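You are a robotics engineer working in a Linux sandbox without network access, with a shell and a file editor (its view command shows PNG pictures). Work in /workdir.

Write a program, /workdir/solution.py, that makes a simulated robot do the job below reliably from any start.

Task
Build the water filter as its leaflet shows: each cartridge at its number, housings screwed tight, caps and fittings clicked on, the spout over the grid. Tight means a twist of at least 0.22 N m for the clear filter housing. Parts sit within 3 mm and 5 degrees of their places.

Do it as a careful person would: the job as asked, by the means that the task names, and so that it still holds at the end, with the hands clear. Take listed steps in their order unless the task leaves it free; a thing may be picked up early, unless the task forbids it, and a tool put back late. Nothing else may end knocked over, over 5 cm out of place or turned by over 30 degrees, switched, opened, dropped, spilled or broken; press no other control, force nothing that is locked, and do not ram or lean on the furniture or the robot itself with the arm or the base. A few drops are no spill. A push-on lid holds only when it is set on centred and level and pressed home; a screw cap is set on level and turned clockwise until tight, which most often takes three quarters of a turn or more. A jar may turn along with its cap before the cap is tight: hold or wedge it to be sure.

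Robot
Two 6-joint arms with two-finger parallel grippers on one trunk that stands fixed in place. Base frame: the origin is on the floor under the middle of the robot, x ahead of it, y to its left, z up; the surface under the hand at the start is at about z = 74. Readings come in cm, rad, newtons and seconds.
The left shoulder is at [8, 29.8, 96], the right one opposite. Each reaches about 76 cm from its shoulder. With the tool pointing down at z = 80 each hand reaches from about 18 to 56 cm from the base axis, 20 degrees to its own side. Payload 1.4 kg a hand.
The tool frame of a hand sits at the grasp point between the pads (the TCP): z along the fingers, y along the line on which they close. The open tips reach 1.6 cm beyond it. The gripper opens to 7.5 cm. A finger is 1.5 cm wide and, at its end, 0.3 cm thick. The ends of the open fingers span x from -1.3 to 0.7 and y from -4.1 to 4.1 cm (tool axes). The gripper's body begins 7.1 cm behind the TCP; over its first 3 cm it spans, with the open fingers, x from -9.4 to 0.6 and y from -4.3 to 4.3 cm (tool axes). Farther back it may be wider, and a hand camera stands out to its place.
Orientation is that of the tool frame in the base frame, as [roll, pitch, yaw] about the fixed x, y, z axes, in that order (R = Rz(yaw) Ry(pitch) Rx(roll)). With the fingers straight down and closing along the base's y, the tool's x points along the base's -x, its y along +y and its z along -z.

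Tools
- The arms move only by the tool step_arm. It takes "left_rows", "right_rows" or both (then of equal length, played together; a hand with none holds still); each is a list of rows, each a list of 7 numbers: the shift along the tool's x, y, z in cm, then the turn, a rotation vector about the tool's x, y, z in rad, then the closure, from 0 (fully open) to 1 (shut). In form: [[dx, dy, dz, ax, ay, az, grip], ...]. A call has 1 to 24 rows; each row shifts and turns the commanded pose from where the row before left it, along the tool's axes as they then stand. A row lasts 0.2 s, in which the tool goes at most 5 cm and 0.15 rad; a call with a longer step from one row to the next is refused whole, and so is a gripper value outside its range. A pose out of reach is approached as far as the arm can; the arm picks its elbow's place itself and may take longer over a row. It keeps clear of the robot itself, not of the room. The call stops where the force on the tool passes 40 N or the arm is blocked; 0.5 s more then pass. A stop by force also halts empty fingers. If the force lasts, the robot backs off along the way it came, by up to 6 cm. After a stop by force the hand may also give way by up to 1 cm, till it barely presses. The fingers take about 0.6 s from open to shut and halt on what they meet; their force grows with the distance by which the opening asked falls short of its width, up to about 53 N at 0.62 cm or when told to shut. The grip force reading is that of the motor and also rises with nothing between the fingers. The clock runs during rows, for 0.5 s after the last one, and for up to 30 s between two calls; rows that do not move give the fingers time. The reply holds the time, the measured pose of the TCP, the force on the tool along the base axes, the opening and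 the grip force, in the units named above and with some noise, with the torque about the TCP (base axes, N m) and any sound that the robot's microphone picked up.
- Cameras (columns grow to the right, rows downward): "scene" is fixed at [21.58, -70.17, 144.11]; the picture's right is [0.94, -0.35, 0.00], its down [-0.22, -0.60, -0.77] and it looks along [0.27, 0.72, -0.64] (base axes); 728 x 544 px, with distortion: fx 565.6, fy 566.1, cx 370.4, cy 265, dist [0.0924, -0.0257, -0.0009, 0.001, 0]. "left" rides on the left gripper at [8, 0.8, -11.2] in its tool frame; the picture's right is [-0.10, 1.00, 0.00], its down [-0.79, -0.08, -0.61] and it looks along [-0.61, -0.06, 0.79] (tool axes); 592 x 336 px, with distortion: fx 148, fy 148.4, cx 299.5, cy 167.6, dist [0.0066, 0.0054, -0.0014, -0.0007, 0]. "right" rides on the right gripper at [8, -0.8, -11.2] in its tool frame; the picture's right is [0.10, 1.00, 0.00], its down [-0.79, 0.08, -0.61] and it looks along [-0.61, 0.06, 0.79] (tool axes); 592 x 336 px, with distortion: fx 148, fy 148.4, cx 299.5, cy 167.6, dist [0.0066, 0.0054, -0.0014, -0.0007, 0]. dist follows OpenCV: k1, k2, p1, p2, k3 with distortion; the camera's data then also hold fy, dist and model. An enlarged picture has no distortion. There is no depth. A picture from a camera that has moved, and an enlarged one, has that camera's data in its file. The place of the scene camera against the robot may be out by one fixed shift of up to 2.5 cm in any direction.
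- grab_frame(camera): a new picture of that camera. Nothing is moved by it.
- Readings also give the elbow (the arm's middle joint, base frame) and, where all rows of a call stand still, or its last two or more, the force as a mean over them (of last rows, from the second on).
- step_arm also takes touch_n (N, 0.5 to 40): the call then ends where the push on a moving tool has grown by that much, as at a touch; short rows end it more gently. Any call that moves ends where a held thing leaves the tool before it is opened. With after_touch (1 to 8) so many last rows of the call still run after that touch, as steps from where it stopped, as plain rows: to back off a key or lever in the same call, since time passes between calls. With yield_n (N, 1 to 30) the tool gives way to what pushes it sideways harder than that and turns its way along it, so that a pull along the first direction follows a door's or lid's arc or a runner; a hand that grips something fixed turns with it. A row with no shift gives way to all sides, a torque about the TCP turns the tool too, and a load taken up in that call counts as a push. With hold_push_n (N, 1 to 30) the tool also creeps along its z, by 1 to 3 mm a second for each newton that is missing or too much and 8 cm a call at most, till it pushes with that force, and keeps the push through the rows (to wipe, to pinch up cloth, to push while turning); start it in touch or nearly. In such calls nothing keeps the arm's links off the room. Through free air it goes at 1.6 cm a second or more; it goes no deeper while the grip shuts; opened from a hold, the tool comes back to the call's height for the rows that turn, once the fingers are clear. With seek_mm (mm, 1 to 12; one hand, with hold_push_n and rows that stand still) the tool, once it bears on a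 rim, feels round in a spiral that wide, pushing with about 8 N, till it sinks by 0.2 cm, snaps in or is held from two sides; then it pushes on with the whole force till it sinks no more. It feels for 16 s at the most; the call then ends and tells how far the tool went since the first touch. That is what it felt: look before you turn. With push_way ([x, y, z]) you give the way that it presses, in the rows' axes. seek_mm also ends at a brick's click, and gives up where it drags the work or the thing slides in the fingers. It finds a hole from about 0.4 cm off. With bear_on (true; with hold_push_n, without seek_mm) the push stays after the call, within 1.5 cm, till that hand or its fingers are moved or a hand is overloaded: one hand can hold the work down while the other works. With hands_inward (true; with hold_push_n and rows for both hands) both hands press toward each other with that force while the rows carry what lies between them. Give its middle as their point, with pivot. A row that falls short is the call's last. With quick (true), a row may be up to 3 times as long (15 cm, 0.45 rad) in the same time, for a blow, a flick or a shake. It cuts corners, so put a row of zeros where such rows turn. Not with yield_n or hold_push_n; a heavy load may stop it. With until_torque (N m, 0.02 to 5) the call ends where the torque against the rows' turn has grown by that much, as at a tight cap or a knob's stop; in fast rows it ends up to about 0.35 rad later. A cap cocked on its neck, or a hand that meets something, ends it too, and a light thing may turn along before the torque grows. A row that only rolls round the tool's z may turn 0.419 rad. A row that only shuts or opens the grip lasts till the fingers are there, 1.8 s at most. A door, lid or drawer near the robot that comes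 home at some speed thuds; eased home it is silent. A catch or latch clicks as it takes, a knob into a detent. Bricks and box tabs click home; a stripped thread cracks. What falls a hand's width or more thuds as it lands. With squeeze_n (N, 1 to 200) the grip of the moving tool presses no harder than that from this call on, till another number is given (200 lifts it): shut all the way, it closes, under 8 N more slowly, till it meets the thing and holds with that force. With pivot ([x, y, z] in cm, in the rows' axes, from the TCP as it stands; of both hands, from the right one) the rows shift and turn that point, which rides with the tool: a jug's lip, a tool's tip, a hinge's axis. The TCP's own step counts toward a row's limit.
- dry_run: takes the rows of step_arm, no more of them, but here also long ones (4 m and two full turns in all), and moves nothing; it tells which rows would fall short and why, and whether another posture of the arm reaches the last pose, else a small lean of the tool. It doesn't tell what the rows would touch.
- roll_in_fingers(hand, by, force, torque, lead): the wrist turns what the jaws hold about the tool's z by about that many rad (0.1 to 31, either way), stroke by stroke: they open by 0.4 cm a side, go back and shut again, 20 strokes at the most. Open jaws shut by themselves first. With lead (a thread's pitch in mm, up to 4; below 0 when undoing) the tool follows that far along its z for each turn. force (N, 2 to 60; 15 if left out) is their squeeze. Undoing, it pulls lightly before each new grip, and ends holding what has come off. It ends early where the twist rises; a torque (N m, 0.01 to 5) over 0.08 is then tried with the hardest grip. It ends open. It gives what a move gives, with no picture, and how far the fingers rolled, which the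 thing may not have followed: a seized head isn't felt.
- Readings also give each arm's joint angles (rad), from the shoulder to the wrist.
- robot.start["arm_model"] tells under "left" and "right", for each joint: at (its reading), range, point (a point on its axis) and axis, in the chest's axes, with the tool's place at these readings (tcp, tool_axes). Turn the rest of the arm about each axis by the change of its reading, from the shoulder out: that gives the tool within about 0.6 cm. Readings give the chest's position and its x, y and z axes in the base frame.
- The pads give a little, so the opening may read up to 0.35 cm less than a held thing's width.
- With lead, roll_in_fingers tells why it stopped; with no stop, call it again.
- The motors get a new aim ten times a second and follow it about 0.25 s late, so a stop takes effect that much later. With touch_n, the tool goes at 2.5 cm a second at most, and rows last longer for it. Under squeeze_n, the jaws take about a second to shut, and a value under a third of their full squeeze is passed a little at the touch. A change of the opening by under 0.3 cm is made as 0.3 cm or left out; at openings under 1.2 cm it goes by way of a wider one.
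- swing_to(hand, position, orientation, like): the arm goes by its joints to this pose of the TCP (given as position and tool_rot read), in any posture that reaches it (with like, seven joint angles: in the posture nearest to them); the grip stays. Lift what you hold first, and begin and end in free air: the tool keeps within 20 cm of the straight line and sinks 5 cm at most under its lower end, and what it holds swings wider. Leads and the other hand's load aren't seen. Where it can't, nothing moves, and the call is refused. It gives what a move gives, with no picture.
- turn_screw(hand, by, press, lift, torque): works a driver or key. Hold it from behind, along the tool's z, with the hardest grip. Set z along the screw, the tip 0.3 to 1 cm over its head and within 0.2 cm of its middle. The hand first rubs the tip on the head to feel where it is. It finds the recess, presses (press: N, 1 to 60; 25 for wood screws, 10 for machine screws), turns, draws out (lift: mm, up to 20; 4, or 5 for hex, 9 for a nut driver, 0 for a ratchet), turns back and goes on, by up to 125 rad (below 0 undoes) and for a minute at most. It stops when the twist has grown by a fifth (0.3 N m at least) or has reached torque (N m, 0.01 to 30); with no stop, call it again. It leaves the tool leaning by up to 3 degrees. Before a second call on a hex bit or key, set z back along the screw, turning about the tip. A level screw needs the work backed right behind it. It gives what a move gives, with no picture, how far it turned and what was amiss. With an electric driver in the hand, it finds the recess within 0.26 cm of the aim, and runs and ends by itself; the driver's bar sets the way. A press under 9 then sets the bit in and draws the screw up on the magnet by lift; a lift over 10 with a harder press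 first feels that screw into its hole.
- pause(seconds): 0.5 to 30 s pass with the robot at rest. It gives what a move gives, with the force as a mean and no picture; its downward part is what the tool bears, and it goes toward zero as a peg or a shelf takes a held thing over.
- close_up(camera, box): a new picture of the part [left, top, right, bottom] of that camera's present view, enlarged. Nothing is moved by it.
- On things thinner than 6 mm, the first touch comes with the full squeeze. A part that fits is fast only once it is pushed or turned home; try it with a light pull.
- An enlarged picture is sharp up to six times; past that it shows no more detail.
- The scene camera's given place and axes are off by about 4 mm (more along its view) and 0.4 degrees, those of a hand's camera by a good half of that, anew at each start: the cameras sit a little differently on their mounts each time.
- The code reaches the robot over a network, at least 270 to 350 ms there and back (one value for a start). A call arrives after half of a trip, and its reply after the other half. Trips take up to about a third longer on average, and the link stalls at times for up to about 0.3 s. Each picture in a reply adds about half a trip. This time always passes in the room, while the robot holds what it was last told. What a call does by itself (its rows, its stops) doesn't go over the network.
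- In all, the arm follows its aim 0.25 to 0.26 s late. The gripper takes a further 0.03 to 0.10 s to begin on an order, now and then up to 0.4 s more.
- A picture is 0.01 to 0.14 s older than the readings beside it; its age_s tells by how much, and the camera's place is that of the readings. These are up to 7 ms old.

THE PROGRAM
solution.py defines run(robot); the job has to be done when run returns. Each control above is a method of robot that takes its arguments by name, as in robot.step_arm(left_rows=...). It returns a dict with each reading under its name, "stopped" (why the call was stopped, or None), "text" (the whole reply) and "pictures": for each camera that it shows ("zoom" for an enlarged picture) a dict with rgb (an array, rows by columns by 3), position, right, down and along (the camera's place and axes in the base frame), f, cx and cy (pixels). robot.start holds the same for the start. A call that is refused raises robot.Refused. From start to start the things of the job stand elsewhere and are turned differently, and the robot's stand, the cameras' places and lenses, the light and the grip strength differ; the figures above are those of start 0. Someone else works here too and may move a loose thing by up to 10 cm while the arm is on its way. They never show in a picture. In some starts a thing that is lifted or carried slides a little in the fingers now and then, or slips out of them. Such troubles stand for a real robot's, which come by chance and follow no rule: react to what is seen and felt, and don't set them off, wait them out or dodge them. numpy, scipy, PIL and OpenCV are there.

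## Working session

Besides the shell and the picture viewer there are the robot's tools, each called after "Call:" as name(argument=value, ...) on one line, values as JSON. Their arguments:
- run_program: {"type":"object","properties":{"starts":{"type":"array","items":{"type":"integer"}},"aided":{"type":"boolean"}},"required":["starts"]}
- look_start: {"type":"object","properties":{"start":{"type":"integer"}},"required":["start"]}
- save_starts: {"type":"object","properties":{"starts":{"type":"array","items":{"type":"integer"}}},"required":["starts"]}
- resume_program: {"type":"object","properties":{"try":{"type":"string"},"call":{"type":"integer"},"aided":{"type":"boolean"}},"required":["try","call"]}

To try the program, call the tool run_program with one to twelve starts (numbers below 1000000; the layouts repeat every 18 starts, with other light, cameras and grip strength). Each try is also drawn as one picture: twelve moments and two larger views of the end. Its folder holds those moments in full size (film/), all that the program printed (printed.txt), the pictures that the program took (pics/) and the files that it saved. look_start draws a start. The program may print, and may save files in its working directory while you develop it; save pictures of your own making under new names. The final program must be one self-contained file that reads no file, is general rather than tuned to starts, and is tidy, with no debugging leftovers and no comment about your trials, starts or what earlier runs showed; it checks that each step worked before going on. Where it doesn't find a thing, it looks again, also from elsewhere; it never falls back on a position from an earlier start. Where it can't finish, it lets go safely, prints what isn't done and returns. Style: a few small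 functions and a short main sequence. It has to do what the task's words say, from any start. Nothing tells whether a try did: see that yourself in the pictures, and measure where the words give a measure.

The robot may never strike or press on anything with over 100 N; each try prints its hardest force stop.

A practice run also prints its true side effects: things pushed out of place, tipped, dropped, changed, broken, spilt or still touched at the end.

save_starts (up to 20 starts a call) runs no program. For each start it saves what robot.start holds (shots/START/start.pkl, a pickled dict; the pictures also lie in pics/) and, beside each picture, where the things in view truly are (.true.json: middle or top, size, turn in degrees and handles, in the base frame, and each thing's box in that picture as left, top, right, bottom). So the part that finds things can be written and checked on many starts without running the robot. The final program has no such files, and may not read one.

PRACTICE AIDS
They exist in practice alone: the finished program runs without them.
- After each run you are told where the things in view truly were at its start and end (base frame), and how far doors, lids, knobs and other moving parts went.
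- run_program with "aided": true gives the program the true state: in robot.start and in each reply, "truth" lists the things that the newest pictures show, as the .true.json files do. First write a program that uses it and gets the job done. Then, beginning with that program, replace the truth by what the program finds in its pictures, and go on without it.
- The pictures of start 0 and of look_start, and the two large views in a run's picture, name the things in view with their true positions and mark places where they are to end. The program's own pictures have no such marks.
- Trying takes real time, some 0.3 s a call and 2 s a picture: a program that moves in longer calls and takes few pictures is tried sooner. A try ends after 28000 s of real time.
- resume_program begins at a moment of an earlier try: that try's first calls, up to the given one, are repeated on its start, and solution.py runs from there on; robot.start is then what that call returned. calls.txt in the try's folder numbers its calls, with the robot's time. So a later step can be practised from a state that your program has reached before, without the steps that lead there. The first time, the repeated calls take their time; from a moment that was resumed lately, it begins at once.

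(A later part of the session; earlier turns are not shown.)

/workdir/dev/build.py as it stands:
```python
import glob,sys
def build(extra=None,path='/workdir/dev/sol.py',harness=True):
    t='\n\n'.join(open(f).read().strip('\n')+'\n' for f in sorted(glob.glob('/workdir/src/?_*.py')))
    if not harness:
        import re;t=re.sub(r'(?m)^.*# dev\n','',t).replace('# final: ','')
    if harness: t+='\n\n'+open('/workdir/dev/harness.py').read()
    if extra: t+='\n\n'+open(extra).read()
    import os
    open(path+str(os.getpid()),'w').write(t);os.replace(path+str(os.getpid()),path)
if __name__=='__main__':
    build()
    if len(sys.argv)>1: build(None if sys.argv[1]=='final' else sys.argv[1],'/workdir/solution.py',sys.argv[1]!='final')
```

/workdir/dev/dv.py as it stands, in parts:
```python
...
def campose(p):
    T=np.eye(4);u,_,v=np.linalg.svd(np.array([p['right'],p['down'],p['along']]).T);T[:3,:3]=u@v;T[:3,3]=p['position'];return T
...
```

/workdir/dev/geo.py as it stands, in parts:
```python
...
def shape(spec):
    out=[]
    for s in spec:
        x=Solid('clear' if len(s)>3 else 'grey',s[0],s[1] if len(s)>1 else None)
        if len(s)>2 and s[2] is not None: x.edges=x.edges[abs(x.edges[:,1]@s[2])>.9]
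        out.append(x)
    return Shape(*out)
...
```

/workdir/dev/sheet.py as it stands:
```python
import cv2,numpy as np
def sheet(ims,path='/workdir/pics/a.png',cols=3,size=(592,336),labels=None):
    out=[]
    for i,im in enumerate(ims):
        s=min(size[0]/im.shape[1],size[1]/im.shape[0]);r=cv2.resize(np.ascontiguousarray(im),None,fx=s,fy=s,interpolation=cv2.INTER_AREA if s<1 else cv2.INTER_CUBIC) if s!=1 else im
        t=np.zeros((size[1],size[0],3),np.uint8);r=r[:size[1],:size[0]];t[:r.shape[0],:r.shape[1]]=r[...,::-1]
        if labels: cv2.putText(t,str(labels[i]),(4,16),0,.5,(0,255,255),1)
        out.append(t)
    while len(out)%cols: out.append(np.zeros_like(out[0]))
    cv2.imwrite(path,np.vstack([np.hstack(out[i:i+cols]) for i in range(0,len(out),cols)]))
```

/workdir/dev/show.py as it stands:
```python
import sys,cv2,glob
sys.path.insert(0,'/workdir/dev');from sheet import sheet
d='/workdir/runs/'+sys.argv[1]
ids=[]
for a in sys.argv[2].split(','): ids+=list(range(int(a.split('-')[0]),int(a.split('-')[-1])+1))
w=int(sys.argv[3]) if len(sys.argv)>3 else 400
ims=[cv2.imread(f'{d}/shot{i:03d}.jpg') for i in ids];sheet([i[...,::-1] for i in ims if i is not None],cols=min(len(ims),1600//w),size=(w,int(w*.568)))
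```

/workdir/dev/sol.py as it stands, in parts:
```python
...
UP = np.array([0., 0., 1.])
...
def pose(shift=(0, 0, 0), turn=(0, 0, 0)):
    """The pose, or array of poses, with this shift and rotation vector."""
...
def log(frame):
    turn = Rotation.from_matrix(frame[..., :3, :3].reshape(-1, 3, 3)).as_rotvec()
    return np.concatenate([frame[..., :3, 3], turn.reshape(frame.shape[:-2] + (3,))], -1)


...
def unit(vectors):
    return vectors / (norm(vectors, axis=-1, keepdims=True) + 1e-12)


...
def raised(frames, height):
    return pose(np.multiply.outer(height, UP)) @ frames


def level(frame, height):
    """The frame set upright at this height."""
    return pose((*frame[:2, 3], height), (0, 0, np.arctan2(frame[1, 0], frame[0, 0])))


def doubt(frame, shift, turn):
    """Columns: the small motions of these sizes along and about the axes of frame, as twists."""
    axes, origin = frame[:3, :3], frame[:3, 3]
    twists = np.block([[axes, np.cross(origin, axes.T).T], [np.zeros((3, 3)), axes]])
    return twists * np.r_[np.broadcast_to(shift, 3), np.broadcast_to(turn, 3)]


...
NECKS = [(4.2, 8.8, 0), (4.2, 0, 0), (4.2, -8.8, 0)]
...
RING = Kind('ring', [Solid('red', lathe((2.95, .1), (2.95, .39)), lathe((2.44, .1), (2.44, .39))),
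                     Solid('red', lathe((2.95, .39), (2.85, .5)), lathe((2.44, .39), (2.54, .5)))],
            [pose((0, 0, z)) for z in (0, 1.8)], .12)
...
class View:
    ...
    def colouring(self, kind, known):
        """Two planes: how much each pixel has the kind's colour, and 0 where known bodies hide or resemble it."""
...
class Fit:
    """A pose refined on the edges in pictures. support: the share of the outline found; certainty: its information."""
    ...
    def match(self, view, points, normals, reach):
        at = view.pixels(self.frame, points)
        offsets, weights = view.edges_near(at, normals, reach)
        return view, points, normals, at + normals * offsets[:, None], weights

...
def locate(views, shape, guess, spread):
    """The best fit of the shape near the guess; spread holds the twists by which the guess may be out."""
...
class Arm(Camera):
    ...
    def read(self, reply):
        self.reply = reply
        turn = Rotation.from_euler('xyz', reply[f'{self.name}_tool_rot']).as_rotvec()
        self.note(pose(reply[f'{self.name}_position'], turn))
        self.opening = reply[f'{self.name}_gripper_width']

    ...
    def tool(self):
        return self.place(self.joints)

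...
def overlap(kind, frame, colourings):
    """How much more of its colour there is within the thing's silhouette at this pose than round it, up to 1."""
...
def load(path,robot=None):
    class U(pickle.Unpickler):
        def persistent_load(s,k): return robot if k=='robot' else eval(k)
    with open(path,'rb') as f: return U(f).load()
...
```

```bash
cd /workdir; grep -E "^==|wall" runs/034_start28/trace.txt | paste - - | cut -c1-150
```

```text
== 0 ring 0 c 78 t 150.3	   wall 4.4 cpu 1.9 {'step_arm': 1.2, 'close_up': 0.5} MB 360
== 0 ring 1 c 117 t 251.8	   wall 5.9 cpu 2.1 {'step_arm': 2.2, 'close_up': 0.8} MB 360
== 0 ring 2 c 126 t 261.4	   wall 6.1 cpu 2.1 {'step_arm': 2.3, 'close_up': 0.9} MB 360
== 1 ring 0 c 141 t 288.3	   wall 6.6 cpu 2.2 {'step_arm': 2.5, 'close_up': 1.0} MB 360
== 1 ring 1 c 182 t 365.7	   wall 8.2 cpu 2.5 {'step_arm': 3.5, 'close_up': 1.4} MB 360
== 1 ring 2 c 191 t 375.2	   wall 8.4 cpu 2.5 {'step_arm': 3.6, 'close_up': 1.5} MB 360
== 1 ring 3 c 216 t 419.2	   wall 9.2 cpu 2.7 {'step_arm': 4.0, 'close_up': 1.7} MB 360
== 2 ring 0 c 232 t 451.6	   wall 9.9 cpu 2.8 {'step_arm': 4.4, 'close_up': 1.9} MB 360
== 3 white cartridge 0 c 260 t 510.2	   wall 11.1 cpu 3.1 {'step_arm': 5.0, 'close_up': 2.2} MB 360
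== 4 black cartridge 0 c 300 t 591.9	   wall 12.8 cpu 3.5 {'step_arm': 5.7, 'close_up': 2.7} MB 360
== 5 orange cartridge 0 c 339 t 665.9	   wall 14.4 cpu 3.9 {'step_arm': 6.5, 'close_up': 3.2} MB 360
== 6 cap 0 c 386 t 747.8	   wall 16.4 cpu 4.4 {'step_arm': 7.4, 'close_up': 3.7} MB 360
== 7 cap 0 c 419 t 814.4	   wall 17.9 cpu 4.7 {'step_arm': 8.2, 'close_up': 4.2} MB 360
== 8 cap 0 c 457 t 897.2	   wall 19.8 cpu 5.1 {'step_arm': 9.2, 'close_up': 4.7} MB 360
== 9 housing 0 c 485 t 956.9	   wall 21.0 cpu 5.3 {'step_arm': 10.0, 'close_up': 4.9} MB 360
== 10 housing 0 c 639 t 1318.7	   wall 31.0 cpu 6.4 {'step_arm': 17.9, 'close_up': 5.9} MB 360
== 11 housing 0 c 842 t 1996.3	   wall 57.0 cpu 12.1 {'step_arm': 33.2, 'close_up': 10.7} MB 363
== 12 dish 0 c 970 t 2394.1	   wall 70.4 cpu 14.3 {'step_arm': 43.4, 'close_up': 11.8} MB 462
== 13 grid 0 c 1016 t 2529.6	   wall 73.5 cpu 15.1 {'step_arm': 44.8, 'close_up': 12.6} MB 504
== 14 elbow 0 c 1049 t 2651.7	   wall 77.4 cpu 16.5 {'step_arm': 46.1, 'close_up': 13.8} MB 504
== 15 knob 0 c 1204 t 3116.0	   wall 93.7 cpu 20.6 {'step_arm': 53.6, 'close_up': 18.5} MB 527
== 16 spout 0 c 1248 t 3278.6	   wall 99.4 cpu 22.1 {'step_arm': 55.6, 'close_up': 20.8} MB 544
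== 16 spout 1 c 1308 t 3487.5	   wall 106.2 cpu 24.3 {'step_arm': 58.1, 'close_up': 22.8} MB 624
```

```bash
cd /workdir/dev; cat > /tmp/r1.py <<'EOF'
exec(open('/workdir/dev/dv.py').read())
import glob
for d in sorted(glob.glob('/workdir/runs/0[23]*_start*')):
    prev=None;base=None
    for f in sorted(glob.glob(d+'/fit*.pkl'))[:110]:
        try: tag,vs,shape,guess,frame=load(f)
        except Exception as e: break
        if tag.startswith('base by') and 'scene' not in tag and (base is None or last!='base'): base=frame
        last='base' if tag.startswith('base') else 'part'
        if shape is RING and tag.startswith('part') and base is not None:
            F=[b.frame for b in vs[0].blockers[:2]];w=norm(F[0][:3,3]-F[1][:3,3]);tool=F[0].copy();tool[:3,3]=(F[0][:3,3]+F[1][:3,3])/2
            loc=inv(base)@frame;k=norm(np.array(NECKS)[:,:2]-loc[:2,3],axis=1).argmin();loc[:3,3]-=NECKS[k]
            if norm(loc[:2,3])>2: prev=None;continue
            if w<1: prev=(loc,inv(base)@tool,k,f);prev[1][:3,3]-=NECKS[k]
            elif prev and prev[2]==k:
                L,T=prev[:2];u=unit((T[:3,3]+1.1*T[:3,2]-L[:3,3])*(1,1,0));v=np.cross(UP,u);v=v*np.sign(v@T[:3,0]) 
                R=np.array([u,v,UP])
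                print(d[-11:],f[-7:-4],'held',(R@L[:3,3]*10).round(1),'up@pinch,camside',np.degrees(-R[:2]@L[:3,2]).round(1),'toolz',np.degrees(R[:2]@T[:3,2]).round(),'-> ',(R@loc[:3,3]*10).round(1),np.degrees(-R[:2]@loc[:3,2]).round(1))
                prev=None
EOF
python /tmp/r1.py
```

```text
/026_start0 018 held [ 3.1 -1.  23.6] up@pinch,camside [-0.1 -0.1] toolz [  2. -34.] ->  [ 2.9 -0.8 10.7] [-19.8   6.9]
/026_start0 034 held [ 1.  -0.9 25.8] up@pinch,camside [-0.  -0.3] toolz [  1. -29.] ->  [-0.1  0.5  0.2] [0.1 0.3]
/026_start0 049 held [-2.4  0.1 24.2] up@pinch,camside [-0.7  0.1] toolz [  3. -28.] ->  [-0.1  0.4  6.1] [0.2 9.9]
026_start17 015 held [-1.1 -0.3 21.6] up@pinch,camside [-0.6 -0.1] toolz [ -2. -14.] ->  [ 0.1  0.2 -0.2] [0.4 0.1]
026_start17 031 held [-0.5  2.6 21.1] up@pinch,camside [-0.4  0.9] toolz [ 2. -4.] ->  [ 0.3  0.3 -0.7] [ 1.  -0.6]
026_start17 047 held [-1.   1.  23.6] up@pinch,camside [-0.2  0.1] toolz [-0. -9.] ->  [-0.2 -0.7 -0.2] [0.2 0.2]
/026_start2 025 held [ 1.8 -0.9 25.6] up@pinch,camside [-0.   0.1] toolz [  0. -42.] ->  [-0.5 -0.3  0.1] [0. 0.]
/026_start2 049 held [ 0.7 -0.5 21.3] up@pinch,camside [0.  0.3] toolz [  0. -32.] ->  [0.1 0.3 8.2] [-1.8 13. ]
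/026_start2 084 held [-0.4  0.  26. ] up@pinch,camside [-0.1 -0. ] toolz [ -2. -32.] ->  [-0.4 -0.1 -0. ] [ 0.2 -0.1]
/026_start2 100 held [ 1.5  1.2 19.8] up@pinch,camside [ 0.1 -0.1] toolz [  0. -27.] ->  [0.2 0.3 7.4] [3.5 9.5]
/026_start5 046 held [ 0.5 -2.  27.7] up@pinch,camside [-0.5  0.3] toolz [ -3. -30.] ->  [-0.2 -0.9  7.3] [  2.6 -11.4]
/027_start0 017 held [-0.2 -0.4 23.2] up@pinch,camside [ 0.1 -0.4] toolz [  1. -32.] ->  [-0.2 -0.3  0.1] [0.1 0. ]
/027_start0 037 held [ 0.7  0.1 24.7] up@pinch,camside [ 0.2 -0.2] toolz [  6. -29.] ->  [ 0.7 -0.3  6.1] [-11.8   1.7]
/027_start0 097 held [ 0.7 -0.5 21.4] up@pinch,camside [ 0.1 -0.2] toolz [ 13. -37.] ->  [-0.9 -0.  -0.1] [-0.2 -0. ]
027_start17 017 held [-2.2 -0.7 20.3] up@pinch,camside [-0.6 -0.3] toolz [  1. -15.] ->  [ 0.4 -0.6  0. ] [0.3 0.2]
027_start17 037 held [ 1.1 -1.1 20.1] up@pinch,camside [ 0.2 -0.3] toolz [ 1. -7.] ->  [-0.4  0.5 -0.2] [-0.1  0.5]
027_start17 058 held [ 0.2 -1.2 22.5] up@pinch,camside [0.2 0.1] toolz [  1. -14.] ->  [-0.3  0.4 -0.2] [-0.1 -0.1]
/027_start2 017 held [ 0.3 -0.9 24. ] up@pinch,camside [-0.2 -0.3] toolz [  4. -43.] ->  [ 0.3 -3.6 -2.3] [ 0.9 -1.1]
/027_start5 017 held [-0.   0.2 16.7] up@pinch,camside [ 0.5 -0.3] toolz [  3. -26.] ->  [-0.5 -0.1  0.1] [0.1 0.2]
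/027_start5 037 held [-0.1  0.6 20. ] up@pinch,camside [-0.2  0.4] toolz [  1. -14.] ->  [ 0.3  0.  -0.2] [-0.2  0.1]
/027_start5 057 held [ 1.  -0.8 21. ] up@pinch,camside [ 0.2 -0.6] toolz [ 1. -7.] ->  [-0.4  0.1  0.1] [0.1 0.1]
034_start21 026 held [-0.9 -1.4 22. ] up@pinch,camside [0.2 0. ] toolz [  2. -21.] ->  [-0.2 -0.4  0.4] [-0.   0.1]
034_start21 050 held [-1.9  0.  25.8] up@pinch,camside [-0.2  0.1] toolz [  2. -20.] ->  [-0.3  0.2  0.2] [ 0.1 -0.1]
034_start21 074 held [ 1.6 -1.6 18.4] up@pinch,camside [-0.4 -0.8] toolz [  2. -12.] ->  [-0.5 -0.2  9.2] [17.9  4.6]
034_start21 101 held [ 1.7 -2.2 23. ] up@pinch,camside [-0.1 -0.3] toolz [ -1. -19.] ->  [-0.3  0.1  8. ] [-10.9   2. ]
034_start28 026 held [-1.7 -0.9 21.5] up@pinch,camside [-0.1  0. ] toolz [  5. -32.] ->  [-0.  -0.   8.3] [11. 12.]
034_start28 066 held [-0.6 -1.1 16.1] up@pinch,camside [ 0.2 -0.5] toolz [  5. -25.] ->  [-0.1 -0.2  8.4] [ 4.  12.1]
034_start28 121 held [-0.2 -0.1 21. ] up@pinch,camside [-0.6 -0.7] toolz [ 2. -7.] ->  [-0.2  0.3  0.3] [ 0.3 -0.3]
034_start34 028 held [ 2.5 -0.  23.1] up@pinch,camside [0.2 0. ] toolz [  1. -44.] ->  [0.1 0.1 7.9] [ 9.9 11.8]
034_start34 072 held [-1.9  0.8 24.3] up@pinch,camside [ 0.1 -0.7] toolz [  5. -38.] ->  [-0.7 -1.1  5.4] [-13.3  14.2]
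```

```bash
cd /workdir/dev; python show.py 034_start21 114,115,116,117,118,119,120,121 400; sed -n '/^269 /,/^284 /p' ../runs/034_start21/calls.log | cut -c1-170;  sed -n '/== 0 ring 2/,/== 0 ring 3/p;/== 1 ring 2/,/== 1 ring 4/p' ../runs/034_start34/trace.txt | cut -c1-130
```

```text
== 0 ring 2 c 158 t 400.7
   wall 8.5 cpu 3.0 {'step_arm': 3.7, 'close_up': 0.9} MB 354
  base by right #32  sup 0.60 n 621 d [ 2.7 -0.4  2.1] mm tilt 0.2
  base by scene #34  sup 0.60 n 155 d [-3.3  0.4 -1.4] mm tilt 0.2
  part0/1 #35 ring sup 0.70 n 263 d [ 0.1  0.1 -0.1] mm tilt 0.1
   tamp [-5.35  1.07  0.24] [-3.4, -3.3, 7.0] 0.57
  base by right #37  sup 0.58 n 642 d [-1.4  2.   1.5] mm tilt 0.1
  base by scene #39  sup 0.63 n 141 d [-2.9 -0.3 -1.7] mm tilt 0.2
  part0/3 #40 ring sup 0.30 n 85 d [ 0.2 -0.2  0.1] mm tilt 0.8
!! SETBACK it is not seen where it should be c 174
  find base #42  sup 0.80 n 705 d [ 1.5 -5.7 -2.9] mm tilt 0.1
== 0 ring 3 c 180 t 444.7
== 1 ring 2 c 245 t 577.7
   wall 11.7 cpu 3.6 {'step_arm': 5.6, 'close_up': 1.6} MB 354
  base by right #76  sup 0.61 n 1005 d [-0.5  3.6  1.4] mm tilt 0.2
  base by scene #78  sup 0.64 n 431 d [-2.3 -1.  -1.5] mm tilt 0.2
  part0/2 #79 ring sup 0.65 n 307 d [-0.2  2.7  5.4] mm tilt 11.3
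   tamp [-4.16 -0.01  0.28] [-5.7, -4.1, 9.4] 0.0
  base by right #81  sup 0.60 n 983 d [-3.5  2.1  1.9] mm tilt 0.1
  base by scene #83  sup 0.65 n 412 d [-1.9 -2.4 -2.1] mm tilt 0.1
  part2/3 #84 ring sup 0.42 n 47 d [ 1.2  2.3 -3.5] mm tilt 1.4
  misfit [2.61 4.23 1.37 0.  ]
!! SETBACK it does not sit right c 260
  find base #86  sup 0.76 n 799 d [ 2.6 -7.5 -7.2] mm tilt 0.4
== 1 ring 3 c 266 t 622.3
   wall 12.5 cpu 3.8 {'step_arm': 6.1, 'close_up': 1.7} MB 354
  base by right #87  sup 0.62 n 933 d [-2.5  6.   0.9] mm tilt 0.2
  base by scene #89  sup 0.63 n 506 d [-0.6 -2.7 -1.3] mm tilt 0.4
  part0/2 #90 ring sup 0.34 n 102 d [-1.9  1.   6.1] mm tilt 14.5
!! SETBACK it is not seen where it should be c 272
  find base #92  sup 0.76 n 795 d [ 0.5 -3.8 -4.2] mm tilt 0.3
== 1 ring 4 c 278 t 650.7
```

View /workdir/pics/a.png

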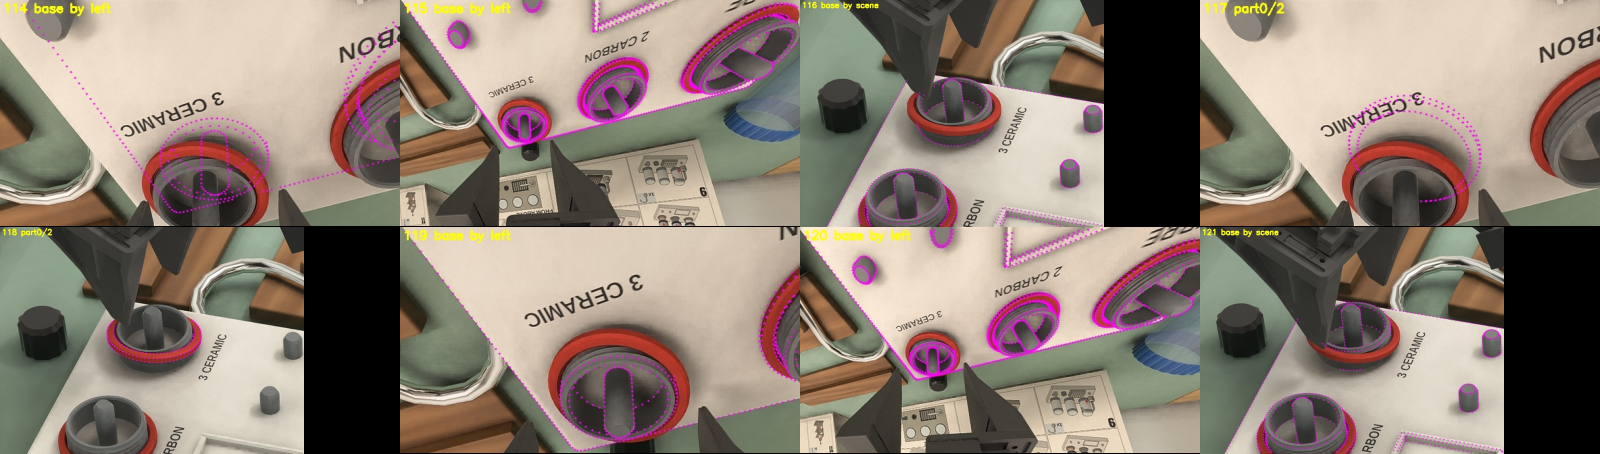

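```bash
cd /workdir/runs/034_start21; awk '$1>=266 && $1<=284' calls.log | cut -c1-200; awk '$1>=269 && $1<=276' calls.txt | cut -c1-150; ls pics | sed -n '1,3p'; for f in $(ls pics/*_zoom.json | sort -V | tail -12); do python3 -c "
import json,sys;p=json.load(open('$f'));print('$f',p.get('age_s'),p['position'],[round(x,3) for x in p['along']],p['f'],p['cx'],p['cy'])"; done
```

```text
266 590.8 step_arm left rows 17 {} p [41.38, 32.19, 100.29] F [-0.7, 0.0, -1.7] w 7.49 None | 
267 595.2 step_arm left rows 17 {} p [6.82, 50.91, 102.36] F [0.3, 0.1, -0.3] w 7.49 None | 
270 600.1 step_arm left rows 1 {'squeeze_n': 200} p [6.83, 50.86, 102.36] F [-0.3, -0.6, 1.4] w 5.26 None | 
271 605.2 step_arm left rows 20 {} p [47.24, 31.15, 104.73] F [-0.5, 0.8, 0.5] w 5.26 None | 
272 609.8 step_arm left rows 19 {} p [42.82, 3.89, 82.35] F [-2.4, 2.9, -0.2] w 5.26 None | 
276 616.4 step_arm left rows 3 {} p [42.56, 4.04, 80.77] F [-0.7, 0.3, 1.2] w 5.26 None | 
277 617.9 step_arm left rows 3 {} p [42.52, 4.32, 79.47] F [-1.4, 1.6, 11.6] w 5.33 None | 
278 619.1 step_arm left rows 2 {} p [42.41, 4.16, 79.37] F [-3.2, 6.2, 17.1] w 5.29 None | 
279 620.3 step_arm left rows 2 {} p [42.42, 4.17, 79.29] F [-5.5, 7.5, 24.1] w 5.29 None | 
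280 621.6 step_arm left rows 1 {'squeeze_n': 200} p [42.49, 4.64, 79.35] F [-0.9, 6.3, 26.2] w 6.52 None | 
281 623.2 step_arm left rows 4 {} p [43.03, 3.62, 81.08] F [0.1, 0.0, -1.3] w 6.59 None | 
269 596.1 s close_up
270 600.1 s step_arm
271 605.2 s step_arm
272 609.8 s step_arm
273 610.2 s close_up
274 610.7 s close_up
275 613.3 s close_up
276 616.4 s step_arm
000_left.json
000_left.png
000_right.json
pics/303_zoom.json 0.025 [28.57, 8.27, 80.44] [0.939, -0.343, -0.029] 169.1 268.6 186.8
pics/304_zoom.json 0.044 [9.21, 79.89, 150.98] [0.173, -0.645, -0.744] 4185.8 826.9 800.3
pics/310_zoom.json 0.047 [9.21, 79.89, 150.98] [0.173, -0.645, -0.744] 701.3 370.5 264.3
pics/311_zoom.json 0.043 [9.21, 79.89, 150.98] [0.173, -0.645, -0.744] 1967.0 577.4 352.9
pics/315_zoom.json 0.019 [33.02, 7.08, 91.44] [0.738, -0.242, -0.63] 531.4 320.5 357.7
pics/316_zoom.json 0.042 [33.15, 7.0, 91.49] [0.741, -0.245, -0.625] 217.3 184.6 238.8
pics/317_zoom.json 0.022 [9.21, 79.89, 150.98] [0.173, -0.645, -0.744] 4151.9 832.0 798.7
pics/325_zoom.json 0.019 [33.14, 6.9, 90.25] [0.734, -0.242, -0.635] 542.5 322.9 347.1
pics/326_zoom.json 0.042 [33.14, 6.9, 90.26] [0.734, -0.242, -0.635] 210.7 196.0 231.9
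pics/327_zoom.json 0.049 [9.21, 79.89, 150.98] [0.173, -0.645, -0.744] 4151.9 829.0 792.9
pics/332_zoom.json 0.047 [9.21, 79.89, 150.98] [0.173, -0.645, -0.744] 701.3 370.5 264.3
pics/333_zoom.json 0.023 [9.21, 79.89, 150.98] [0.173, -0.645, -0.744] 1966.5 575.8 352.9
```

```bash
cd /workdir/dev; cat > /tmp/r2.py <<'EOF'
exec(open('/workdir/dev/dv.py').read())
import glob
n=0
for d in sorted(glob.glob('/workdir/runs/034_start*'))+sorted(glob.glob('/workdir/runs/030_start*')):
    for f in sorted(glob.glob(d+'/fit*.pkl'))[:200]:
        try: tag,vs,shape,guess,frame=load(f)
        except Exception as e: break
        if tag.startswith('base by') and len(vs)==2:
            s=[Fit([v],shape,frame,frame,np.eye(6)*1e-4,(3,)).support for v in vs];n+=1
            if abs(s[0]-s[1])>.27 or min(s)<.4: print(d[-11:],f[-7:-4],np.round(s,2),(log(inv(vs[0].camera)@vs[1].camera)*(10,10,10,57,57,57)).round(1))
print(n)
EOF
time python /tmp/r2.py
```

```text
034_start21 108 [0.44 0.75] [-0.   0.  -0.1  0.  -0.  -0. ]
034_start21 114 [0.16 0.79] [-0.3  1.3  0.9 -0.4 -0.  -0.1]
034_start34 037 [0.38 0.63] [-0.   0.1  0.   0.   0.  -0. ]
034_start34 081 [0.38 0.67] [ 0.1  0.1 -0.1  0.   0.   0. ]
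/030_start1 012 [0.35 0.61] [ 0.1 -0.5 -0.1 -0.1  0.  -0. ]
/030_start1 022 [0.35 0.6 ] [-0.  0. -0.  0.  0.  0.]
/030_start1 027 [0.24 0.63] [ 0.   0.1 -0.1  0.  -0.  -0. ]
/030_start1 061 [0.39 0.61] [ 0.  0.  0.  0. -0. -0.]
/030_start1 066 [0.39 0.6 ] [-0. -0. -0. -0.  0.  0.]
030_start15 007 [0.4  0.57] [ 0.  -0.1  0.   0.  -0.  -0. ]
030_start15 012 [0.36 0.56] [-0. -0. -0. -0.  0.  0.]
030_start15 027 [0.3  0.52] [ 0.1  0.   0.  -0.   0.  -0. ]
030_start15 052 [0.39 0.63] [-0.1  0.5  1.2 -0.1  0.1  0.1]
030_start15 092 [0.38 0.68] [ 0.  0. -0.  0. -0. -0.]
030_start15 179 [0.37 0.68] [-0.   0.1  0.1 -0.   0.   0. ]
030_start15 193 [0.18 0.36] [-0.  -0.1  0.1 -0.1  0.   0. ]
030_start15 195 [0.38 0.41] [-0.  -0.1  0.1 -0.1  0.   0. ]
030_start15 206 [0.16 0.32] [-0. -0.  0. -0.  0.  0.]
030_start15 208 [0.36 0.41] [-0. -0.  0. -0.  0.  0.]
030_start15 218 [0.29 0.72] [ 0.  0. -0.  0. -0. -0.]
030_start15 224 [0.37 0.63] [-0.2  0.3 -1.1 -0.1 -0.1  0.1]
030_start15 236 [0.22 0.64] [-0.4  0.3 -0.1 -0.  -0.  -0.1]
030_start15 251 [0.34 0.61] [ 0.  0. -0. -0. -0. -0.]
030_start15 257 [0.39 0.63] [-0.   0.1 -0.1 -0.   0.   0. ]
030_start15 263 [0.17 0.66] [ 0.  -0.1  0.1 -0.  -0.   0. ]
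030_start15 269 [0.34 0.65] [ 0.1  0.1 -0.1  0.   0.   0. ]
/030_start4 011 [0.36 0.57] [-0.  0. -0. -0. -0.  0.]
/030_start4 017 [0.39 0.59] [ 0.  -0.1  0.  -0.  -0.   0. ]
/030_start4 029 [0.3  0.66] [-0.   0.1 -0.   0.  -0.  -0. ]
/030_start4 073 [0.39 0.59] [ 0.  0. -0.  0. -0. -0.]
/030_start4 222 [0.37 0.65] [-0.1  0.   0.   0.   0.  -0. ]
/030_start4 229 [0.37 0.62] [-0.   0.1 -0.1 -0.   0.   0. ]
/030_start9 016 [0.4  0.73] [-0.2  0.3  0.2  0.  -0.  -0. ]
209
real	0m18.924s
user	0m14.263s
sys	0m2.763s
```

```bash
cd /workdir/dev; cat > /tmp/r3.py <<'EOF'
exec(open('/workdir/dev/dv.py').read())
import glob,re
for run in ('034_start21','034_start28','034_start34'):
    d='/workdir/runs/'+run
    b,n,_=load(sorted(glob.glob(d+'/state*.pkl'))[0])
    fs=sorted(glob.glob(d+'/pics/*_zoom.json'),key=lambda f:int(f.split('/')[-1].split('_')[0]))
    cl=[int(l.split()[0]) for l in open(d+'/calls.txt') if 'close_up' in l]
    P={}
    for l in open(d+'/calls.log'):
        m=re.match(r'(\d+) \S+ \S+ (\w+) rows (\d+).* p \[(.*?)\]',l);P[int(m[1])]=(m[2],int(m[3]),np.array(eval(m[4])))
    out=[]
    for c,f in zip(cl,fs):
        p=json.load(open(f))
        if c-1 in P and p['position'][2]<130:
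            a=b.arms[P[c-1][0]=='right'];t=campose(p)@inv(a.stated_mount);e=norm(t[:3,3]-P[c-1][2])
            if e<5: out.append((e*10,c,P[c-1][1]))
    out=np.array(out);print(run,len(fs),len(cl),len(out),np.percentile(out[:,0],[50,75,90,95,99]),out[np.argsort(-out[:,0])[:8]].round(1).tolist())
EOF
time python /tmp/r3.py
```

```text
034_start21 122 122 63 [0.887 1.308 2.057 2.321 2.727] [[3.0, 251.0, 13.0], [2.5, 23.0, 11.0], [2.5, 135.0, 14.0], [2.3, 33.0, 9.0], [2.2, 132.0, 17.0], [2.2, 97.0, 22.0], [2.1, 130.0, 19.0], [1.9, 141.0, 18.0]]
034_start28 593 593 269 [1.152 1.612 2.101 2.375 2.83 ] [[3.0, 1314.0, 11.0], [2.9, 264.0, 11.0], [2.9, 1086.0, 14.0], [2.8, 464.0, 15.0], [2.7, 220.0, 15.0], [2.7, 646.0, 7.0], [2.5, 844.0, 17.0], [2.5, 234.0, 17.0]]
034_start34 107 107 55 [1.072 1.412 2.003 2.573 3.544] [[3.7, 81.0, 11.0], [3.4, 102.0, 16.0], [3.1, 21.0, 10.0], [2.4, 15.0, 13.0], [2.3, 76.0, 15.0], [2.0, 258.0, 4.0], [1.9, 249.0, 16.0], [1.9, 37.0, 11.0]]
real	0m2.141s
user	0m1.456s
sys	0m0.164s
```

```bash
cd /workdir/dev; python show.py 034_start34 28,29,35,36,40,41,72,73,79,80,84,85,90,91,86,92 400
```

```text
(no output)
```

View /workdir/pics/a.png

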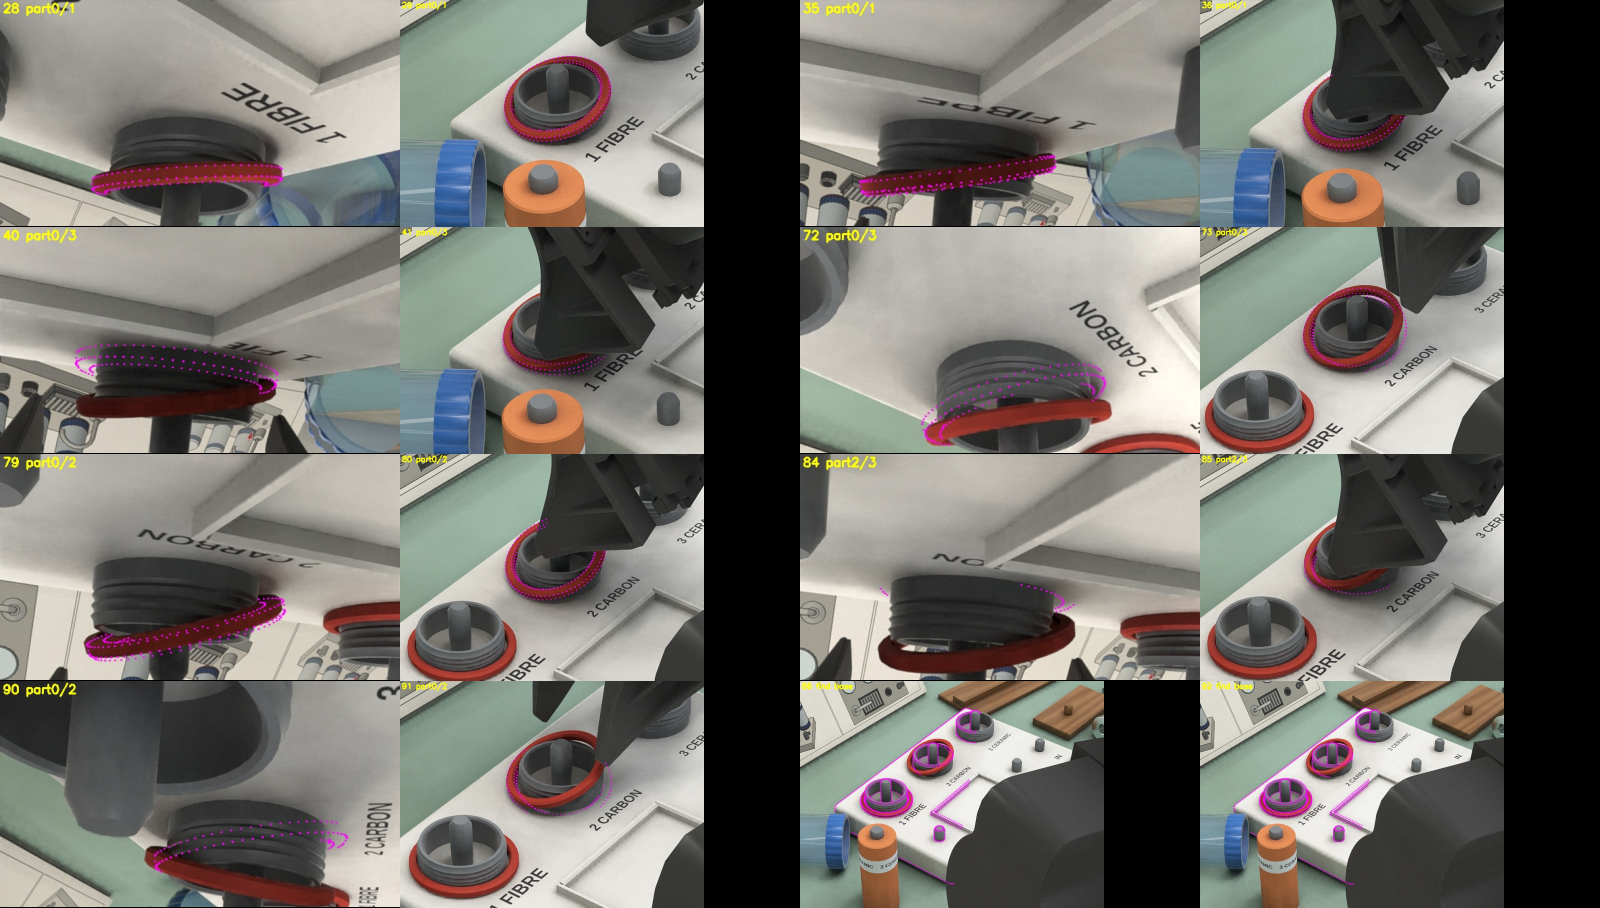

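```bash
cd /workdir/dev; cat > /tmp/r4.py <<'EOF'
exec(open('/workdir/dev/dv.py').read())
import glob
ims=[]
for d in sorted(glob.glob('/workdir/runs/0[23]*_start*')):
    for f in sorted(glob.glob(d+'/fit*.pkl'))[:110]:
        try: tag,vs,shape,guess,frame=load(f)
        except Exception as e: break
        if shape is RING and tag.startswith('part') and vs[0].blockers[-1].shape.radius>12 and len(vs[0].blockers[-1].shape.solids)>9:
            base=vs[0].blockers[-1].frame
            F=[b.frame for b in vs[0].blockers[:2]];w=norm(F[0][:3,3]-F[1][:3,3])
            loc=inv(base)@frame;k=norm(np.array(NECKS)[:,:2]-loc[:2,3],axis=1).argmin();loc[:3,3]-=NECKS[k]
            if norm(loc[:2,3])>1.5 or w<1: continue
            seat=level(base@pose(NECKS[k]),0);seat[:,3]=(base@pose(NECKS[k]))[:,3]
            col={v:v.colouring(RING,[]) for v in vs}
            def d_(fr,fit=None):
                l=inv(seat)@fr;return f'{norm(l[:2,3])*10:.1f} z{l[2,3]*10:4.1f} t{np.degrees(np.arccos(l[2,2])):4.1f}'+(f' s{fit.support:.2f} n{fit.found:3.0f}' if fit else '')+f' o{overlap(RING,fr,col):.2f}'
            a=locate(vs,RING,seat,doubt(np.eye(4),(.05,.05,.1),(.02,.02,.05)))
            b=locate(vs,RING,raised(seat,.85),doubt(np.eye(4),(.12,.12,.2),(.2,.2,.05)))
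            print(d[-11:],f[-7:-4],len(vs),d_(frame),'|',d_(a.frame,a),'|',d_(b.frame,b),flush=True)
EOF
time python /tmp/r4.py
```

```text
/026_start0 018 2 3.0 z10.7 t21.6 o0.60 | 0.2 z 0.4 t 0.8 s0.30 n106 o0.15 | 3.0 z10.7 t21.6 s0.90 n481 o0.60
/026_start0 034 1 0.5 z 0.2 t 0.5 o0.00 | 0.2 z 0.0 t 0.1 s0.88 n180 o0.00 | 1.0 z 1.2 t 0.5 s0.83 n189 o0.00
/026_start0 049 2 0.4 z 6.1 t 9.9 o0.00 | 0.0 z 1.3 t 1.3 s0.41 n147 o0.00 | 0.4 z 6.1 t 9.9 s0.85 n365 o0.00
026_start17 015 2 0.2 z-0.2 t 0.7 o0.00 | 0.2 z-0.1 t 0.4 s0.85 n365 o0.00 | 0.2 z 0.2 t 0.4 s0.84 n371 o0.00
026_start17 031 2 0.4 z-0.7 t 1.4 o0.00 | 0.4 z-0.3 t 0.3 s0.79 n349 o0.00 | 0.4 z 0.1 t 0.4 s0.76 n340 o0.00
026_start17 047 2 0.7 z-0.2 t 0.4 o0.00 | 0.6 z-0.0 t 0.4 s0.85 n299 o0.00 | 0.6 z 0.3 t 0.2 s0.83 n293 o0.00
/026_start2 025 2 0.6 z 0.1 t 0.1 o0.45 | 0.5 z 0.2 t 0.1 s0.88 n322 o0.43 | 0.6 z-0.1 t 5.1 s0.57 n200 o0.39
/026_start2 049 2 0.3 z 8.2 t13.0 o0.00 | 0.2 z 1.0 t 0.2 s0.35 n120 o0.00 | 0.2 z 8.8 t18.0 s0.84 n311 o0.01
/026_start2 084 2 0.4 z-0.0 t 0.2 o0.00 | 0.4 z-0.0 t 0.2 s0.88 n376 o0.00 | 0.4 z 0.0 t 0.2 s0.88 n374 o0.00
/026_start2 100 2 0.4 z 7.4 t10.4 o0.00 | 0.2 z 1.8 t 1.1 s0.33 n121 o0.00 | 0.4 z 7.4 t10.4 s0.87 n327 o0.00
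/026_start5 046 2 1.0 z 7.3 t12.0 o0.69 | 0.4 z 1.7 t 0.6 s0.37 n 95 o0.41 | 0.8 z 7.3 t11.5 s0.69 n246 o0.69
/027_start0 017 2 0.4 z 0.1 t 0.0 o0.60 | 0.3 z 0.2 t 0.1 s0.94 n296 o0.64 | 0.6 z 2.0 t 9.9 s0.52 n153 o0.57
/027_start0 021 2 0.4 z 0.1 t 0.0 o0.61 | 0.3 z 0.2 t 0.1 s0.93 n295 o0.65 | 0.3 z 0.3 t 0.1 s0.93 n294 o0.64
/027_start0 037 2 0.8 z 6.1 t12.1 o0.00 | 0.8 z 0.3 t 0.4 s0.35 n137 o0.00 | 0.6 z 6.3 t12.0 s0.55 n223 o0.00
/027_start0 041 2 0.3 z 7.6 t12.0 o0.00 | 0.2 z 0.7 t 0.4 s0.34 n117 o0.00 | 0.3 z 7.6 t12.0 s0.87 n336 o0.00
/027_start0 045 2 0.3 z 7.6 t11.6 o0.46 | 0.1 z 1.0 t 0.7 s0.43 n133 o0.00 | 0.3 z 7.6 t11.6 s0.87 n382 o0.44
/027_start0 050 2 0.3 z 7.6 t11.8 o0.47 | 0.2 z 0.9 t 0.5 s0.37 n129 o0.00 | 0.3 z 7.6 t11.8 s0.87 n352 o0.39
/027_start0 054 2 0.3 z 7.5 t11.7 o0.46 | 0.0 z 1.0 t 0.8 s0.44 n153 o0.00 | 0.3 z 7.5 t11.7 s0.86 n375 o0.39
/027_start0 059 2 0.3 z 7.5 t11.9 o0.46 | 0.2 z 0.8 t 0.6 s0.38 n134 o0.00 | 0.3 z 7.5 t11.9 s0.86 n344 o0.42
/027_start0 063 2 0.3 z 7.3 t11.7 o0.48 | 0.1 z 0.8 t 0.8 s0.44 n149 o0.00 | 0.3 z 7.4 t11.7 s0.86 n370 o0.40
/027_start0 068 2 0.3 z 7.4 t11.8 o0.49 | 0.2 z 1.0 t 0.3 s0.42 n144 o0.00 | 0.3 z 7.4 t11.8 s0.88 n336 o0.41
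/027_start0 072 2 0.4 z 6.6 t10.7 o0.37 | 0.1 z 0.8 t 0.5 s0.44 n139 o0.00 | 0.4 z 6.7 t10.7 s0.90 n341 o0.29
/027_start0 077 2 0.6 z 6.8 t10.9 o0.45 | 0.1 z 0.7 t 0.5 s0.41 n137 o0.00 | 0.6 z 6.9 t10.9 s0.86 n350 o0.27
/027_start0 081 2 0.5 z-0.1 t 0.2 o0.00 | 0.4 z-0.1 t 0.2 s0.90 n279 o0.00 | 0.3 z 2.2 t10.2 s0.50 n162 o0.00
/027_start0 097 2 0.9 z-0.1 t 0.2 o0.00 | 0.9 z-0.1 t 0.1 s0.87 n377 o0.00 | 0.9 z 0.1 t 0.2 s0.86 n378 o0.00
/027_start0 101 2 0.9 z-0.1 t 0.2 o0.00 | 0.8 z-0.1 t 0.1 s0.86 n368 o0.00 | 0.9 z 0.1 t 0.3 s0.85 n369 o0.00
027_start17 017 2 0.8 z 0.0 t 0.4 o0.64 | 0.7 z 0.1 t 0.2 s0.82 n262 o0.64 | 0.9 z-0.7 t 4.1 s0.72 n216 o0.61
027_start17 021 2 0.8 z-0.1 t 0.4 o0.65 | 0.7 z 0.1 t 0.3 s0.80 n258 o0.65 | 0.9 z-0.7 t 3.8 s0.72 n218 o0.62
027_start17 037 2 0.6 z-0.2 t 0.8 o0.00 | 0.5 z-0.1 t 0.3 s0.79 n317 o0.00 | 0.6 z-0.0 t 0.5 s0.78 n304 o0.00
027_start17 041 2 0.6 z-0.6 t 1.5 o0.00 | 0.6 z-0.2 t 0.4 s0.81 n315 o0.00 | 0.6 z-0.0 t 0.5 s0.77 n301 o0.00
027_start17 058 2 0.5 z-0.2 t 0.1 o0.00 | 0.5 z-0.2 t 0.2 s0.77 n199 o0.00 | 0.6 z 0.1 t 0.3 s0.78 n225 o0.00
027_start17 062 2 0.6 z 0.2 t 0.4 o0.00 | 0.6 z 0.2 t 0.5 s0.80 n214 o0.00 | 0.6 z 0.3 t 0.4 s0.80 n276 o0.00
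/027_start2 017 2 3.6 z-2.3 t 1.5 o0.00 | 0.1 z 0.5 t 0.5 s0.25 n 85 o0.00 | 0.6 z 8.5 t 6.8 s0.45 n191 o0.00
/027_start2 021 2 6.2 z 4.0 t13.8 o0.00 | 0.1 z 0.4 t 0.5 s0.27 n 90 o0.00 | 0.1 z 8.7 t14.2 s0.81 n300 o0.00
/027_start2 030 2 0.1 z 8.7 t13.7 o0.35 | 0.7 z 1.3 t 0.8 s0.30 n107 o0.00 | 0.1 z 8.7 t13.6 s0.85 n409 o0.22
/027_start2 036 1 0.3 z 9.1 t14.9 o0.00 | 0.7 z 1.6 t 0.9 s0.27 n 44 o0.00 | 0.3 z 9.0 t14.8 s0.92 n209 o0.00
/027_start2 044 2 0.4 z 8.1 t12.6 o0.45 | 0.9 z 2.7 t 1.8 s0.34 n185 o0.33 | 0.4 z 8.1 t12.6 s0.65 n357 o0.41
/027_start2 053 2 0.2 z 8.5 t13.6 o0.46 | 0.7 z 3.3 t 2.1 s0.38 n190 o0.34 | 0.2 z 8.5 t13.4 s0.74 n385 o0.44
/027_start5 017 2 0.5 z 0.1 t 0.3 o0.65 | 0.4 z 0.2 t 0.2 s0.91 n262 o0.63 | 1.0 z 3.2 t10.5 s0.47 n154 o0.49
/027_start5 021 2 0.5 z 0.2 t 0.2 o0.65 | 0.4 z 0.2 t 0.2 s0.91 n259 o0.63 | 1.0 z 3.3 t10.4 s0.46 n152 o0.50
/027_start5 037 2 0.3 z-0.2 t 0.1 o0.00 | 0.3 z-0.2 t 0.1 s0.87 n330 o0.00 | 0.3 z 0.1 t 0.4 s0.85 n336 o0.00
/027_start5 041 2 0.3 z-0.2 t 0.1 o0.00 | 0.3 z-0.2 t 0.1 s0.89 n347 o0.00 | 0.3 z 0.1 t 0.3 s0.88 n358 o0.00
/027_start5 057 2 0.4 z 0.1 t 0.1 o0.00 | 0.4 z 0.2 t 0.1 s0.84 n314 o0.00 | 0.4 z 0.5 t 0.2 s0.81 n320 o0.00
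/027_start5 061 2 0.5 z 0.1 t 0.1 o0.00 | 0.4 z 0.1 t 0.1 s0.85 n315 o0.00 | 0.4 z 0.8 t 0.3 s0.76 n315 o0.00
034_start21 026 2 0.4 z 0.4 t 0.2 o0.00 | 0.4 z 0.4 t 0.2 s0.93 n343 o0.00 | 0.4 z 0.5 t 0.3 s0.92 n345 o0.00
034_start21 031 2 0.4 z 0.4 t 0.1 o0.00 | 0.4 z 0.4 t 0.1 s0.93 n340 o0.00 | 0.4 z 0.5 t 0.3 s0.92 n349 o0.00
034_start21 050 2 0.3 z 0.2 t 0.6 o0.00 | 0.3 z 0.2 t 0.5 s0.90 n344 o0.00 | 0.3 z 0.2 t 0.5 s0.89 n340 o0.00
034_start21 055 2 0.3 z 0.2 t 0.7 o0.00 | 0.3 z 0.2 t 0.6 s0.89 n339 o0.00 | 0.3 z 0.2 t 0.6 s0.89 n340 o0.00
034_start21 074 2 0.6 z 9.2 t19.0 o0.00 | 0.6 z 1.0 t 1.2 s0.34 n134 o0.00 | 0.6 z 9.2 t19.0 s0.87 n506 o0.00
034_start21 079 2 0.6 z 9.4 t18.8 o0.00 | 0.7 z 1.1 t 1.3 s0.36 n140 o0.00 | 0.6 z 9.4 t18.8 s0.89 n534 o0.00
034_start21 101 2 0.3 z 8.0 t11.1 o0.65 | 0.2 z 1.0 t 1.0 s0.41 n142 o0.42 | 0.4 z 8.1 t11.1 s0.85 n405 o0.63
034_start21 106 2 0.3 z 7.9 t10.8 o0.38 | 0.4 z-2.6 t 1.2 s0.36 n118 o0.07 | 0.3 z 7.9 t10.8 s0.73 n285 o0.40
034_start21 111 2 0.4 z 7.6 t 9.8 o0.00 | 0.7 z-2.0 t 1.9 s0.37 n108 o0.07 | 0.4 z 7.6 t 9.8 s0.78 n210 o0.00
034_start21 117 2 0.4 z 7.6 t10.1 o0.00 | 0.2 z 0.8 t 0.3 s0.22 n 82 o0.00 | 0.5 z 7.8 t10.1 s0.54 n218 o0.00
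034_start21 122 2 0.4 z 7.0 t 9.1 o0.00 | 0.1 z 1.0 t 0.5 s0.33 n122 o0.00 | 0.4 z 7.0 t 9.1 s0.94 n314 o0.00
034_start28 026 2 0.1 z 8.3 t16.6 o0.56 | 0.2 z 0.7 t 1.2 s0.31 n105 o0.31 | 0.1 z 8.3 t16.6 s0.87 n378 o0.58
034_start28 042 2 0.2 z 8.4 t16.3 o0.52 | 0.1 z 0.2 t 0.5 s0.22 n 55 o0.30 | 0.2 z 8.4 t16.3 s0.71 n220 o0.49
034_start28 047 2 0.2 z 0.3 t 0.1 o0.54 | 0.2 z 0.3 t 0.1 s0.76 n200 o0.58 | 0.8 z 0.2 t 5.8 s0.48 n135 o0.53
034_start28 066 2 0.2 z 8.4 t12.8 o0.00 | 0.4 z 1.9 t 1.2 s0.27 n 78 o0.00 | 0.3 z 8.3 t12.7 s0.83 n246 o0.00
034_start28 081 2 0.1 z 8.7 t13.0 o0.00 | 0.1 z 1.5 t 0.9 s0.22 n 82 o0.00 | 0.1 z 8.7 t13.0 s0.75 n311 o0.00
034_start28 086 2 0.3 z 6.7 t 9.5 o0.00 | 0.6 z-2.1 t 1.6 s0.38 n123 o0.00 | 0.3 z 6.7 t 9.5 s0.74 n196 o0.00
034_start28 097 2 0.4 z 6.8 t 9.6 o0.50 | 0.3 z 1.7 t 0.5 s0.22 n 65 o0.35 | 0.4 z 6.9 t 9.6 s0.89 n251 o0.40
034_start28 102 2 0.3 z 0.0 t 0.1 o0.54 | 0.3 z 0.0 t 0.1 s0.81 n208 o0.51 | 1.6 z 3.0 t12.5 s0.42 n120 o0.34
034_start28 121 2 0.3 z 0.3 t 0.3 o0.00 | 0.3 z 0.3 t 0.3 s0.85 n344 o0.00 | 0.4 z 0.6 t 0.1 s0.83 n347 o0.00
034_start28 126 2 0.3 z 0.4 t 0.3 o0.00 | 0.4 z 0.3 t 0.3 s0.83 n333 o0.00 | 0.4 z 0.6 t 0.3 s0.83 n338 o0.00
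034_start34 028 2 0.2 z 7.9 t15.5 o0.32 | 0.4 z-1.7 t 0.9 s0.31 n 95 o0.00 | 0.2 z 7.9 t15.5 s0.89 n401 o0.09
034_start34 035 2 0.1 z 7.8 t15.6 o0.00 | 0.3 z 0.3 t 0.5 s0.33 n107 o0.00 | 1.5 z 4.0 t15.2 s0.61 n147 o0.00
034_start34 040 2 0.2 z 0.1 t 0.8 o0.00 | 0.3 z 0.2 t 0.6 s0.30 n 86 o0.00 | 0.8 z 8.2 t14.7 s0.59 n173 o0.00
034_start34 048 2 0.3 z 7.4 t14.6 o0.00 | 0.2 z 0.1 t 0.1 s0.35 n118 o0.00 | 0.2 z 7.5 t14.6 s0.89 n464 o0.00
034_start34 053 2 0.7 z 0.1 t 0.2 o0.00 | 0.7 z 0.1 t 0.2 s0.87 n354 o0.00 | 0.7 z 1.6 t 7.8 s0.49 n193 o0.00
034_start34 072 2 1.3 z 5.4 t19.8 o0.29 | 0.9 z-0.5 t 0.8 s0.32 n104 o0.00 | 2.6 z10.4 t21.6 s0.86 n482 o0.32
034_start34 079 2 3.3 z10.8 t21.9 o0.00 | 0.3 z-2.2 t 1.1 s0.30 n 99 o0.00 | 2.7 z10.2 t21.7 s0.66 n300 o0.00
034_start34 084 2 2.6 z-3.5 t 1.4 o0.00 | 0.4 z-0.2 t 0.9 s0.23 n 77 o0.00 | 2.8 z 7.6 t18.3 s0.50 n166 o0.00
034_start34 090 2 2.8 z 2.7 t15.0 o0.00 | 0.7 z-2.5 t 1.7 s0.34 n 96 o0.00 | 2.8 z10.8 t21.0 s0.71 n376 o0.12
real	1m35.881s
user	1m28.786s
sys	0m3.810s
```

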